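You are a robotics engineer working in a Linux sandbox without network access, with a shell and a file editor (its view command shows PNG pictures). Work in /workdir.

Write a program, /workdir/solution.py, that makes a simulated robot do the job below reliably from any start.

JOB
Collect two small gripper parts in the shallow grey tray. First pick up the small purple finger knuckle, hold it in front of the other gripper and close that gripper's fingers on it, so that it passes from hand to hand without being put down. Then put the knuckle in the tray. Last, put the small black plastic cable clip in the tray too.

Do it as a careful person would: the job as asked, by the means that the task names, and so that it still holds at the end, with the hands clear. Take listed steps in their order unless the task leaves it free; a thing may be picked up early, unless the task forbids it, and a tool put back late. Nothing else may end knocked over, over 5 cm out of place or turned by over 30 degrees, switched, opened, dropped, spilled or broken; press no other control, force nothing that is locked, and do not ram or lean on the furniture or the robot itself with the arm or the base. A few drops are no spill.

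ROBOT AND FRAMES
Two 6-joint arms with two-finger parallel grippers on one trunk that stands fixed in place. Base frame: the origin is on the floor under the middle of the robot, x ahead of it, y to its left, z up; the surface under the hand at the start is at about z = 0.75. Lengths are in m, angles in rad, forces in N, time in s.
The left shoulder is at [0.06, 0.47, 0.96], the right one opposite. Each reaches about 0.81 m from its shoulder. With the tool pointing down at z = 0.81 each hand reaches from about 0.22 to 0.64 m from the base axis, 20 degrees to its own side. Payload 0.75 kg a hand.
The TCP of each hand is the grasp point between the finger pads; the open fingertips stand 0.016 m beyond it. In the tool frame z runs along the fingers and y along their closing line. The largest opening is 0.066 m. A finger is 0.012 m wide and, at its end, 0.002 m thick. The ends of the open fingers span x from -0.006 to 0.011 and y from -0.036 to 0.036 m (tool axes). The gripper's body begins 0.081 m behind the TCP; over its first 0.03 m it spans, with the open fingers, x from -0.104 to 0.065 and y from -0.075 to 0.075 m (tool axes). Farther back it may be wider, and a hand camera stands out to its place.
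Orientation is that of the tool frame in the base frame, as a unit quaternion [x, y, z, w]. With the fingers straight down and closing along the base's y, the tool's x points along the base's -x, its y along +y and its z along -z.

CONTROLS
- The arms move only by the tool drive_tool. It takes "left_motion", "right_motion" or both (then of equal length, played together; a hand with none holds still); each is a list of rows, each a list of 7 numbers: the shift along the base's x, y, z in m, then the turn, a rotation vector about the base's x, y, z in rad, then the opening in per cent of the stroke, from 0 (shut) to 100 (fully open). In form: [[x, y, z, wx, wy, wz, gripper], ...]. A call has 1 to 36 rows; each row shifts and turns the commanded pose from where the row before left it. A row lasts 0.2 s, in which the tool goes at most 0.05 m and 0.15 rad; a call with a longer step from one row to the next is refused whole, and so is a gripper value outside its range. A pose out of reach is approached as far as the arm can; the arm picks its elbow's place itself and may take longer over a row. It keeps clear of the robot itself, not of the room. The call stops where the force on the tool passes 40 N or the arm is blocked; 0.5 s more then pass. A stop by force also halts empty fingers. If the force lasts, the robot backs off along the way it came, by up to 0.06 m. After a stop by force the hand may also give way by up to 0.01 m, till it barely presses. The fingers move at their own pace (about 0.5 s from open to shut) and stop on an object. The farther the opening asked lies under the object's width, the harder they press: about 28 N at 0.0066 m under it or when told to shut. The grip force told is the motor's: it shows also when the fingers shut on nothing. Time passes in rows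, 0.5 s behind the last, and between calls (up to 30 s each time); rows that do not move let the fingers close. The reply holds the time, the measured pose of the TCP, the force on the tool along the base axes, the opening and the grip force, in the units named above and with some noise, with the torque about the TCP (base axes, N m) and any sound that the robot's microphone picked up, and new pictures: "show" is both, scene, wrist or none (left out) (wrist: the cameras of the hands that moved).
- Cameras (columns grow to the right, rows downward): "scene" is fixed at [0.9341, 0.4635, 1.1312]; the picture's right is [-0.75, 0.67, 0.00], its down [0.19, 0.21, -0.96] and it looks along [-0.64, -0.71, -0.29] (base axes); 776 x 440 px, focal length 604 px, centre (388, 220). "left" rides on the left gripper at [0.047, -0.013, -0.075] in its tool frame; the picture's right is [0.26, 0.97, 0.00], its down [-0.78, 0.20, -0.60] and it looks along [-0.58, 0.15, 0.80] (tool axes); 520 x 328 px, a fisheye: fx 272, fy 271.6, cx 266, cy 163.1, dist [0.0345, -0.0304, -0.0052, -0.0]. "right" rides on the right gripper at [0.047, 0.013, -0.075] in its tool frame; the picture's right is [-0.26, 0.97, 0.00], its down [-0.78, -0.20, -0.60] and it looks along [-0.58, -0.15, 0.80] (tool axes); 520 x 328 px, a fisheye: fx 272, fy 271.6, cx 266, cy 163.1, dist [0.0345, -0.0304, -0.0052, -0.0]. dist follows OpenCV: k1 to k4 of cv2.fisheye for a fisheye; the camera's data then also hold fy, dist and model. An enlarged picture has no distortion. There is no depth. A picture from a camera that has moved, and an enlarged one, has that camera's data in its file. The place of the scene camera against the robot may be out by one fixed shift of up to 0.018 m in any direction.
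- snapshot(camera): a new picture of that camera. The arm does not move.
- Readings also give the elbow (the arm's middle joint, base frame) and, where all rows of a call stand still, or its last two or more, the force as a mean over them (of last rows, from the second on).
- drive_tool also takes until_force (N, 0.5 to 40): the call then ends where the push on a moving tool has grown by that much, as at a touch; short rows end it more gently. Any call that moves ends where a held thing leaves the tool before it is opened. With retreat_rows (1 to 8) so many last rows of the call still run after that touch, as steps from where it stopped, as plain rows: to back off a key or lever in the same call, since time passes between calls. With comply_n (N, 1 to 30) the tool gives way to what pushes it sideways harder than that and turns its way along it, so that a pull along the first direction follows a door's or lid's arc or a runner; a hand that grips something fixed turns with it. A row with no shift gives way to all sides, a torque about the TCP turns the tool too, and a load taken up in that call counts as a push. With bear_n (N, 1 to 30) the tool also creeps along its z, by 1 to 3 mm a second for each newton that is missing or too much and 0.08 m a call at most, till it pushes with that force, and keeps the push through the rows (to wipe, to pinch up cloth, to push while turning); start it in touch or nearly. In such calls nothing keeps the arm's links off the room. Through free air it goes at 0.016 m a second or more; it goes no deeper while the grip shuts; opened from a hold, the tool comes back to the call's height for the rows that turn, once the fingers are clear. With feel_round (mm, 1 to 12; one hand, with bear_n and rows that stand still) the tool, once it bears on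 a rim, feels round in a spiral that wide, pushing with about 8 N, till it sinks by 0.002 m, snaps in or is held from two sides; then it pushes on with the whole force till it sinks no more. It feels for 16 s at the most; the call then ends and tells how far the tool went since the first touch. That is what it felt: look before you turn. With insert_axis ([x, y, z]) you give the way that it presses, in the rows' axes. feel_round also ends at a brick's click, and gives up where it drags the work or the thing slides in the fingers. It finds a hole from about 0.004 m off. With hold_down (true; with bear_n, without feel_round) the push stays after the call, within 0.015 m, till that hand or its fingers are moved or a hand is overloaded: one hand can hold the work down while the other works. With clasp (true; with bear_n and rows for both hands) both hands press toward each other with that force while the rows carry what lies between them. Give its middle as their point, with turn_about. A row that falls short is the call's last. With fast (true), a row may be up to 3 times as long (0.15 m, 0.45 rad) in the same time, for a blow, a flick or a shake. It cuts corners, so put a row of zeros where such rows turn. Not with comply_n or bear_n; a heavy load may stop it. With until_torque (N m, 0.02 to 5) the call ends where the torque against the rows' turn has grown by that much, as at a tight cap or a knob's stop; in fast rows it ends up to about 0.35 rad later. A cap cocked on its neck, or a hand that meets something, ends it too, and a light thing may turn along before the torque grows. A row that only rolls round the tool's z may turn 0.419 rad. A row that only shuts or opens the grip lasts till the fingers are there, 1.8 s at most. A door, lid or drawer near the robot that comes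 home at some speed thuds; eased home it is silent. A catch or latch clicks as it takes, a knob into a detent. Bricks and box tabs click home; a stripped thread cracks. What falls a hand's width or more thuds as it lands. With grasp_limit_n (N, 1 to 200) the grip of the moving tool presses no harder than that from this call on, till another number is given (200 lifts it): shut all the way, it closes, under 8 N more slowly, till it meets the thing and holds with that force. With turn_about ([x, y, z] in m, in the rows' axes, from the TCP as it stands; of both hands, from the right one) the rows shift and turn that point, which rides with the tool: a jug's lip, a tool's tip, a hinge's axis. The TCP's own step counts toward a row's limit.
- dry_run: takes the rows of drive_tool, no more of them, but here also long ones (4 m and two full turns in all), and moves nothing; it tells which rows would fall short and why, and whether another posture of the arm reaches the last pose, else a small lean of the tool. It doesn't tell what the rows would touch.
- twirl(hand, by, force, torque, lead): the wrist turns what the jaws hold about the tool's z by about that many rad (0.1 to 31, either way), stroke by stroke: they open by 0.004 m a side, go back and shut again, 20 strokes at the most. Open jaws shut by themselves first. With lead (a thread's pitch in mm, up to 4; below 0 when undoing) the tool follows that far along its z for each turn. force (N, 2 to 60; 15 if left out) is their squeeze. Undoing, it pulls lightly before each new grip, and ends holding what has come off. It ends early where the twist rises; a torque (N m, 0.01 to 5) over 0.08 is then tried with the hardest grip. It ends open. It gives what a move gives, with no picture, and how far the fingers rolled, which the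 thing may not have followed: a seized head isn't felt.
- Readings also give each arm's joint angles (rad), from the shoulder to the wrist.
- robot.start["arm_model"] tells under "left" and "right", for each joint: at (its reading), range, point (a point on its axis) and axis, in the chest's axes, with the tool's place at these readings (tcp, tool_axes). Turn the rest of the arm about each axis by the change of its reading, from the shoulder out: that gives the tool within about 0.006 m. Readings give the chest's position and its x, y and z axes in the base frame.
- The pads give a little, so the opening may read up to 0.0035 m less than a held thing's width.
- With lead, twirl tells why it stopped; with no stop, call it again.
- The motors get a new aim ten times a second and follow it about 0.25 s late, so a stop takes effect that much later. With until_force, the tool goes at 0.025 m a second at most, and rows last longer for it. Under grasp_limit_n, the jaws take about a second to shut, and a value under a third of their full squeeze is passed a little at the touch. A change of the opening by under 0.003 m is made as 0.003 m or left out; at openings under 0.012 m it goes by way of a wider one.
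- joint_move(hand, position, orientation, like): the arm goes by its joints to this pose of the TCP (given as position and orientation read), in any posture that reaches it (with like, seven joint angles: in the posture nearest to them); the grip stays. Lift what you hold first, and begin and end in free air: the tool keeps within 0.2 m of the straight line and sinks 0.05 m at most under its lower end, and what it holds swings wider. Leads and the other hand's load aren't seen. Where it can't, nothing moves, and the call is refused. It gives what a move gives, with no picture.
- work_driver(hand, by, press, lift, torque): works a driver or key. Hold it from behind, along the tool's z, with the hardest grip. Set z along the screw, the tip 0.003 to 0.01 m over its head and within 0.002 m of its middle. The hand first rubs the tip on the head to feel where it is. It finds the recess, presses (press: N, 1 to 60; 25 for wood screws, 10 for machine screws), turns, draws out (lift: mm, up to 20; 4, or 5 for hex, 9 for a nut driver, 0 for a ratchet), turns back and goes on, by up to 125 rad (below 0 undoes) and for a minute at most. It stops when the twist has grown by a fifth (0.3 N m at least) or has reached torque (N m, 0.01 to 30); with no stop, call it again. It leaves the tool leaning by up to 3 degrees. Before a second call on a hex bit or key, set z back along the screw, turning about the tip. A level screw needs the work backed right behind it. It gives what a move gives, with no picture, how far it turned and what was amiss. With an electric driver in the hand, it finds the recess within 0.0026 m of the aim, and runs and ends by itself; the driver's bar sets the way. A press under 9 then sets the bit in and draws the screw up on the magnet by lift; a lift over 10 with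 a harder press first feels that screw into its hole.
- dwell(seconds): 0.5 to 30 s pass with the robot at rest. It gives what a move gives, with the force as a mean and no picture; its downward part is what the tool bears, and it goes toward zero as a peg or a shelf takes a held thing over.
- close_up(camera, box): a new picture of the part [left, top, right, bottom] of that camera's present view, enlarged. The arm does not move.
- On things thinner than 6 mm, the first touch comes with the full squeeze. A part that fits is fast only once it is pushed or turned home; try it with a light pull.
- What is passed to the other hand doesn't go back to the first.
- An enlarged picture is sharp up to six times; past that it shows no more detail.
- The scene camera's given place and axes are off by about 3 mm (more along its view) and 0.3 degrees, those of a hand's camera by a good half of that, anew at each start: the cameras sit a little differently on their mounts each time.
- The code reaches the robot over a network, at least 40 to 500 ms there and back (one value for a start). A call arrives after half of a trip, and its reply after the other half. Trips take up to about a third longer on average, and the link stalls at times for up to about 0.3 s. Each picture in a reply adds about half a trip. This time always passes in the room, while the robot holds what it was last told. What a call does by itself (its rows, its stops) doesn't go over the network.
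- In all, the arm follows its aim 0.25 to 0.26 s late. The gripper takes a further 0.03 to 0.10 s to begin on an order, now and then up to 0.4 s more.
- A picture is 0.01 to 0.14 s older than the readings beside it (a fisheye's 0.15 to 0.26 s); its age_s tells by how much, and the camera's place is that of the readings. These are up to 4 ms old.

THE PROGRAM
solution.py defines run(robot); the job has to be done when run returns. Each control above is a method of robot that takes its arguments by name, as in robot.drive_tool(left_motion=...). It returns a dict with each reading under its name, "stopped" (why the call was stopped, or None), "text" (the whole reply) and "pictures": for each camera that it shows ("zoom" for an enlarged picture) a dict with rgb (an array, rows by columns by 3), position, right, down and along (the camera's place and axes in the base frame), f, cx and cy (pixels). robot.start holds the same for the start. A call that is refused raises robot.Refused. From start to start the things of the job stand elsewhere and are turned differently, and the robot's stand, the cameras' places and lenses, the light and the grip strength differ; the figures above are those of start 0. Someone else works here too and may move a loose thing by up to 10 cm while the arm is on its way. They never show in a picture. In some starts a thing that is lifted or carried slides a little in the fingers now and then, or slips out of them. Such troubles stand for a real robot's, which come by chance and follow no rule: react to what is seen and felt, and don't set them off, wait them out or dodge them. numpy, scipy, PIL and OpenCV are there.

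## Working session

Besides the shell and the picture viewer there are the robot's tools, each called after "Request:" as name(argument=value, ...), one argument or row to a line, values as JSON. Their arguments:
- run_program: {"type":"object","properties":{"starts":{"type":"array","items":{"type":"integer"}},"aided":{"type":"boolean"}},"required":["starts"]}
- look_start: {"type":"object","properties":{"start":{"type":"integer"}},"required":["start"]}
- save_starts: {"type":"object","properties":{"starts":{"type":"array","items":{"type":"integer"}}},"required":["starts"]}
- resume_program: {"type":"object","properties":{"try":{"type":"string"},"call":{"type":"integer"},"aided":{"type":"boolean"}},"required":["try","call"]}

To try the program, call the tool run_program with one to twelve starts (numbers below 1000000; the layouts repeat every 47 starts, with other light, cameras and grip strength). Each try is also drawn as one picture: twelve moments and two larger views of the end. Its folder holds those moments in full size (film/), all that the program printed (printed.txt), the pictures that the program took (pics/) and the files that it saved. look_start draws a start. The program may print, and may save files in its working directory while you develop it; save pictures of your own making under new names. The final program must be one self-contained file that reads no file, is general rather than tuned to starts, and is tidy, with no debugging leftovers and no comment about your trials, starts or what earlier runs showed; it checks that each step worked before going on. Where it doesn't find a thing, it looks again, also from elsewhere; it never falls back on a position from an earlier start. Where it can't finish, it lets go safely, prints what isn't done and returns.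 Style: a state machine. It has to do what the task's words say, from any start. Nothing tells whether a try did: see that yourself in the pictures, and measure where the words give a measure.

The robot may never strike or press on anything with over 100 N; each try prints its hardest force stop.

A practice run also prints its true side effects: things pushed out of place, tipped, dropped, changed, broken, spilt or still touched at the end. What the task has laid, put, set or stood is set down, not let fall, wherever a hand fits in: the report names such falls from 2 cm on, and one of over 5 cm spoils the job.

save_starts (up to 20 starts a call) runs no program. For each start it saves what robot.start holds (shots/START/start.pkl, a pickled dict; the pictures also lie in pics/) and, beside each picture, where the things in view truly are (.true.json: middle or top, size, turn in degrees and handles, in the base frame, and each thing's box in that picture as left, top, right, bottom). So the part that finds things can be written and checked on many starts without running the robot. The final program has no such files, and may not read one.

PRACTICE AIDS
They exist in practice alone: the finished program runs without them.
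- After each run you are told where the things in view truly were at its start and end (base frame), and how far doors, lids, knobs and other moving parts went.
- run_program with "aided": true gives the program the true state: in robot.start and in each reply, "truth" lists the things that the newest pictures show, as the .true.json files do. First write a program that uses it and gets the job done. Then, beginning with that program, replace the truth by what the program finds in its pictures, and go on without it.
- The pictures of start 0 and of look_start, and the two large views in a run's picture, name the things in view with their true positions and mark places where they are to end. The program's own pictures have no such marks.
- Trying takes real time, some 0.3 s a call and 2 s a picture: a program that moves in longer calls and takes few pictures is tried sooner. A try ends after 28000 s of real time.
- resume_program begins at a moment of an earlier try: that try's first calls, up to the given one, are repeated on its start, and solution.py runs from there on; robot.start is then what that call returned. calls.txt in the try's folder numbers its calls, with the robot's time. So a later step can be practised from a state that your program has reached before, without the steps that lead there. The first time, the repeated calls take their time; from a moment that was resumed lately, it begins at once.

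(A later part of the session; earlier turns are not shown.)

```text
truly, at the start (base frame, m): small purple finger knuckle middle [0.384, -0.099, 0.756], turned 174.0 degrees; parts tray middle [0.558, -0.004, 0.76], turned -1.0 degrees; black cable clip middle [0.339, -0.112, 0.755], turned -137.0 degrees; large stepper motor shaft middle [0.346, -0.283, 0.809], turned to 0.0 degrees (shut 0.0, open 360.0); large stepper motor middle [0.345, -0.279, 0.775], turned 110.0 degrees; brown prototype board middle [0.4, -0.211, 0.752], turned 59.0 degrees; yellow motor strap middle [0.398, -0.287, 0.752], turned 63.0 degrees; camera head middle [0.693, -0.414, 1.034], turned to 0.0 degrees (shut 0.0, open 40.0); boom video cable middle [0.631, -0.494, 0.98]; lens focus ring middle [0.722, -0.377, 1.041], turned to 0.0 degrees (shut 0.0, open 120.0); boom forearm middle [0.567, -0.558, 1.056], turned to 0.0 degrees (shut 0.0, open 25.0); camera head lead middle [0.677, -0.462, 1.01]; boom turntable middle [0.607, -0.499, 0.852], turned to -0.0 degrees (shut 0.0, open 20.0); boom upper link middle [0.562, -0.589, 0.987], turned to -0.0 degrees (shut 0.0, open 20.0)
truly, at the end (base frame, m): small purple finger knuckle middle [0.586, 0.003, 0.761], turned -54.0 degrees; parts tray middle [0.558, -0.004, 0.76], turned -1.0 degrees; black cable clip middle [0.538, -0.01, 0.759], turned -104.0 degrees; large stepper motor shaft middle [0.346, -0.283, 0.809], turned to 0.0 degrees (shut 0.0, open 360.0); large stepper motor middle [0.345, -0.279, 0.775], turned 110.0 degrees; yellow motor strap middle [0.398, -0.287, 0.752], turned 63.0 degrees; brown prototype board middle [0.4, -0.211, 0.752], turned 59.0 degrees; boom forearm middle [0.567, -0.558, 1.056], turned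 to 0.0 degrees (shut 0.0, open 25.0); boom upper link middle [0.562, -0.589, 0.987], turned to -0.0 degrees (shut 0.0, open 20.0); boom turntable middle [0.607, -0.499, 0.852], turned to -0.0 degrees (shut 0.0, open 20.0); camera head lead middle [0.677, -0.462, 1.01]; camera head middle [0.693, -0.414, 1.034], turned to 0.0 degrees (shut 0.0, open 40.0); lens focus ring middle [0.722, -0.377, 1.041], turned to 0.0 degrees (shut 0.0, open 120.0); press ram middle [0.74, 0.34, 0.903], slid to 0.0 (shut 0.0, open 0.034)
truly, parts that move: large stepper motor shaft turns from 0 (shut) to 360 (open) degrees: 0 at the start, 0 to 0 on the way, 0 at the end; camera head turns from 0 (shut) to 40 (open) degrees: 0 at the start, 0 to 0 on the way, 0 at the end; lens focus ring turns from 0 (shut) to 120 (open) degrees: 0 at the start, 0 to 0 on the way, 0 at the end; boom forearm turns from 0 (shut) to 25 (open) degrees: 0 at the start, 0 to 0 on the way, 0 at the end; boom turntable turns from 0 (shut) to 20 (open) degrees: -0 at the start, -0 to -0 on the way, -0 at the end; boom upper link turns from 0 (shut) to 20 (open) degrees: -0 at the start, -0 to -0 on the way, -0 at the end; press ram slides from 0 (shut) to 34 (open) mm: 0 at the start, 0 to 0 on the way, 0 at the end; press lever turns from 0 (shut) to 125 (open) degrees: -0 at the start, -0 to -0 on the way, -0 at the end
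Done: the knuckle has passed from hand to hand, and it and the clip lie in the tray.

start 228736: the program ran to its end; ended at 141 s after 92 calls; force stops 0; side effects: none; picture: runs/030_start228736/film.png
truly, at the start (base frame, m): small purple finger knuckle middle [0.325, 0.09, 0.756], turned -8.0 degrees; parts tray middle [0.511, 0.075, 0.76], turned -52.0 degrees; black cable clip middle [0.304, 0.015, 0.755], turned -5.0 degrees; large stepper motor shaft middle [0.296, -0.183, 0.809], turned to 0.0 degrees (shut 0.0, open 360.0); large stepper motor middle [0.295, -0.179, 0.775], turned 110.0 degrees; brown prototype board middle [0.35, -0.112, 0.752], turned 59.0 degrees; yellow motor strap middle [0.348, -0.188, 0.752], turned 63.0 degrees; camera head middle [0.643, -0.314, 1.034], turned to 0.0 degrees (shut 0.0, open 40.0); boom video cable middle [0.581, -0.394, 0.98]; lens focus ring middle [0.672, -0.277, 1.041], turned to 0.0 degrees (shut 0.0, open 120.0); boom forearm middle [0.517, -0.458, 1.056], turned to 0.0 degrees (shut 0.0, open 25.0); camera head lead middle [0.626, -0.362, 1.01]; mug middle [0.77, 0.26, 0.797], turned 60.0 degrees
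truly, at the end (base frame, m): small purple finger knuckle middle [0.497, 0.099, 0.76], turned 145.0 degrees; parts tray middle [0.511, 0.075, 0.76], turned -52.0 degrees; black cable clip middle [0.518, 0.06, 0.759], turned -45.0 degrees; boom signal wire middle [0.535, -0.383, 0.98]; large stepper motor shaft middle [0.296, -0.183, 0.809], turned to 0.0 degrees (shut 0.0, open 360.0); boom servo wire middle [0.547, -0.388, 0.966]; boom forearm middle [0.517, -0.458, 1.056], turned to 0.0 degrees (shut 0.0, open 25.0); boom upper link middle [0.512, -0.489, 0.987], turned to -0.0 degrees (shut 0.0, open 20.0); large stepper motor middle [0.295, -0.179, 0.775], turned 110.0 degrees; boom video cable middle [0.581, -0.394, 0.98]; yellow motor strap middle [0.348, -0.188, 0.752], turned 63.0 degrees; boom turntable middle [0.557, -0.399, 0.852], turned to -0.0 degrees (shut 0.0, open 20.0); camera head lead middle [0.626, -0.362, 1.01]; brown prototype board middle [0.35, -0.112, 0.752], turned 59.0 degrees; camera head middle [0.643, -0.314, 1.034], turned to 0.0 degrees (shut 0.0, open 40.0); orange motor wire middle [0.579, -0.482, 0.805]
truly, parts that move: large stepper motor shaft turns from 0 (shut) to 360 (open) degrees: 0 at the start, 0 to 0 on the way, 0 at the end; camera head turns from 0 (shut) to 40 (open) degrees: 0 at the start, 0 to 0 on the way, 0 at the end; lens focus ring turns from 0 (shut) to 120 (open) degrees: 0 at the start, 0 to 0 on the way, 0 at the end; boom forearm turns from 0 (shut) to 25 (open) degrees: 0 at the start, 0 to 0 on the way, 0 at the end; boom turntable turns from 0 (shut) to 20 (open) degrees: -0 at the start, -0 to -0 on the way, -0 at the end; press lever turns from 0 (shut) to 125 (open) degrees: -0 at the start,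 -0 to -0 on the way, -0 at the end; boom upper link turns from 0 (shut) to 20 (open) degrees: -0 at the start, -0 to -0 on the way, -0 at the end; press ram slides from 0 (shut) to 34 (open) mm: 0 at the start, 0 to 0 on the way, 0 at the end
Done: the knuckle has passed from hand to hand, and it and the clip lie in the tray.
```

```bash
cd /workdir && cmp solution.py dev/final_v7.py && echo same && wc -l solution.py && python -c "import ast;ast.parse(open('solution.py').read());print('ok')" && ls && ls -d */ | head -30 && find . -maxdepth 2 -name '*030*' | head -30
```

```text
same
1303 solution.py
ok
dev
pics
runs
shots
solution.py
start0
view
dev/
pics/
runs/
shots/
start0/
view/
./runs/030_start506643
./runs/030_start228736
./runs/030_start863926
./runs/030_start454892
./runs/030_start302162
./runs/030_start181912
./runs/030_start738149
./runs/030_start946209
./runs/021_start203024
./runs/030_start308584
./runs/030_start393950
./runs/030_start370966
./runs/030_start375071
```

```bash
cd /workdir && ls runs/030_start738149 runs/030_start738149/film && cat runs/030_start738149/printed.txt | head -40; cat runs/030_start738149/calls.txt | head -80
```

```text
runs/030_start738149:
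calls.txt
film
film.png
pics
printed.txt
solution.py

runs/030_start738149/film:
00_0s.png
01_1s.png
02_21s.png
03_31s.png
04_45s.png
05_57s.png
06_78s.png
07_91s.png
08_100s.png
09_112s.png
10_136s.png
11_148s.png
Done: the knuckle has passed from hand to hand, and it and the clip lie in the tray.
1 0.1 s close_up
2 0.3 s close_up
3 0.5 s snapshot
4 0.7 s snapshot
5 0.9 s close_up
6 4.5 s drive_tool
7 8.8 s drive_tool
8 10.4 s drive_tool
9 10.5 s close_up
10 13.1 s drive_tool
11 14.7 s drive_tool
12 16.3 s drive_tool
13 16.4 s close_up
14 18.9 s drive_tool
15 20.5 s drive_tool
16 22.1 s drive_tool
17 22.2 s close_up
18 23.9 s drive_tool
19 25.6 s drive_tool
20 25.6 s close_up
21 27.0 s drive_tool
22 28.4 s drive_tool
23 30.8 s drive_tool
24 31.1 s close_up
25 36.8 s drive_tool
26 36.9 s close_up
27 39.0 s drive_tool
28 39.1 s close_up
29 45.5 s drive_tool
30 47.1 s drive_tool
31 47.2 s close_up
32 49.6 s drive_tool
33 51.2 s drive_tool
34 51.3 s close_up
35 53.7 s drive_tool
36 55.3 s drive_tool
37 56.9 s drive_tool
38 57.0 s close_up
39 58.5 s drive_tool
40 60.0 s drive_tool
41 61.4 s drive_tool
42 63.8 s drive_tool
43 69.4 s drive_tool
44 71.1 s drive_tool
45 77.7 s drive_tool
46 79.3 s drive_tool
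47 80.9 s drive_tool
48 81.0 s close_up
49 81.2 s snapshot
50 84.7 s drive_tool
51 86.3 s drive_tool
52 86.4 s snapshot
53 89.0 s drive_tool
54 90.8 s drive_tool
55 93.2 s drive_tool
56 95.2 s drive_tool
57 97.6 s drive_tool
58 99.2 s drive_tool
59 99.3 s snapshot
60 99.7 s snapshot
61 99.8 s close_up
62 103.7 s drive_tool
63 105.3 s drive_tool
64 105.4 s close_up
65 107.8 s drive_tool
66 109.4 s drive_tool
67 109.5 s close_up
68 111.8 s drive_tool
69 113.4 s drive_tool
70 113.5 s close_up
71 115.0 s drive_tool
72 116.4 s drive_tool
73 118.8 s drive_tool
74 122.2 s drive_tool
75 123.8 s drive_tool
76 123.9 s close_up
77 124.1 s snapshot
78 127.4 s drive_tool
79 129.0 s drive_tool
80 129.1 s snapshot
```

View /workdir/runs/030_start738149/film.png

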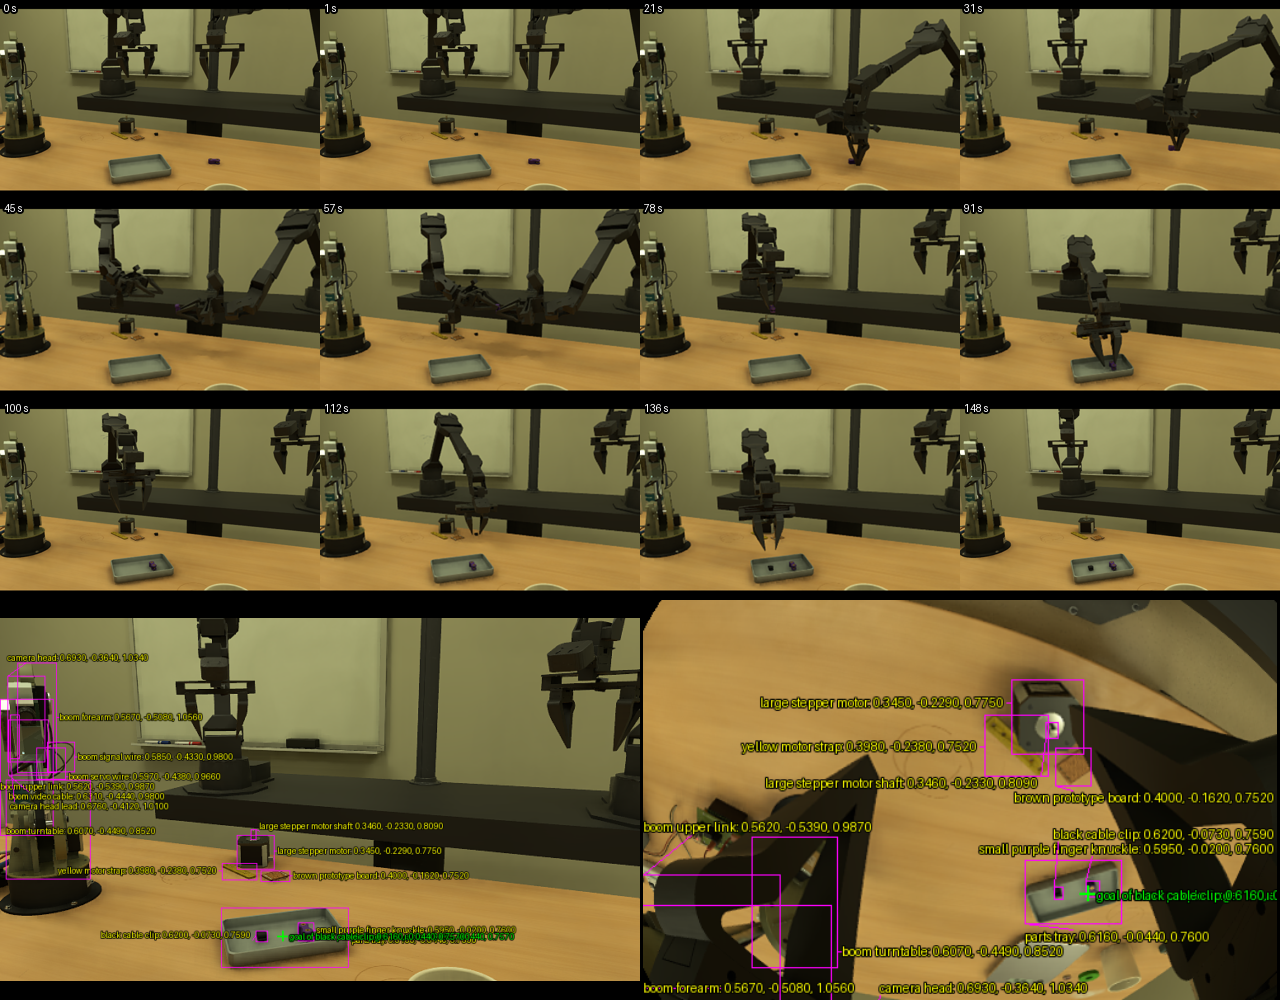

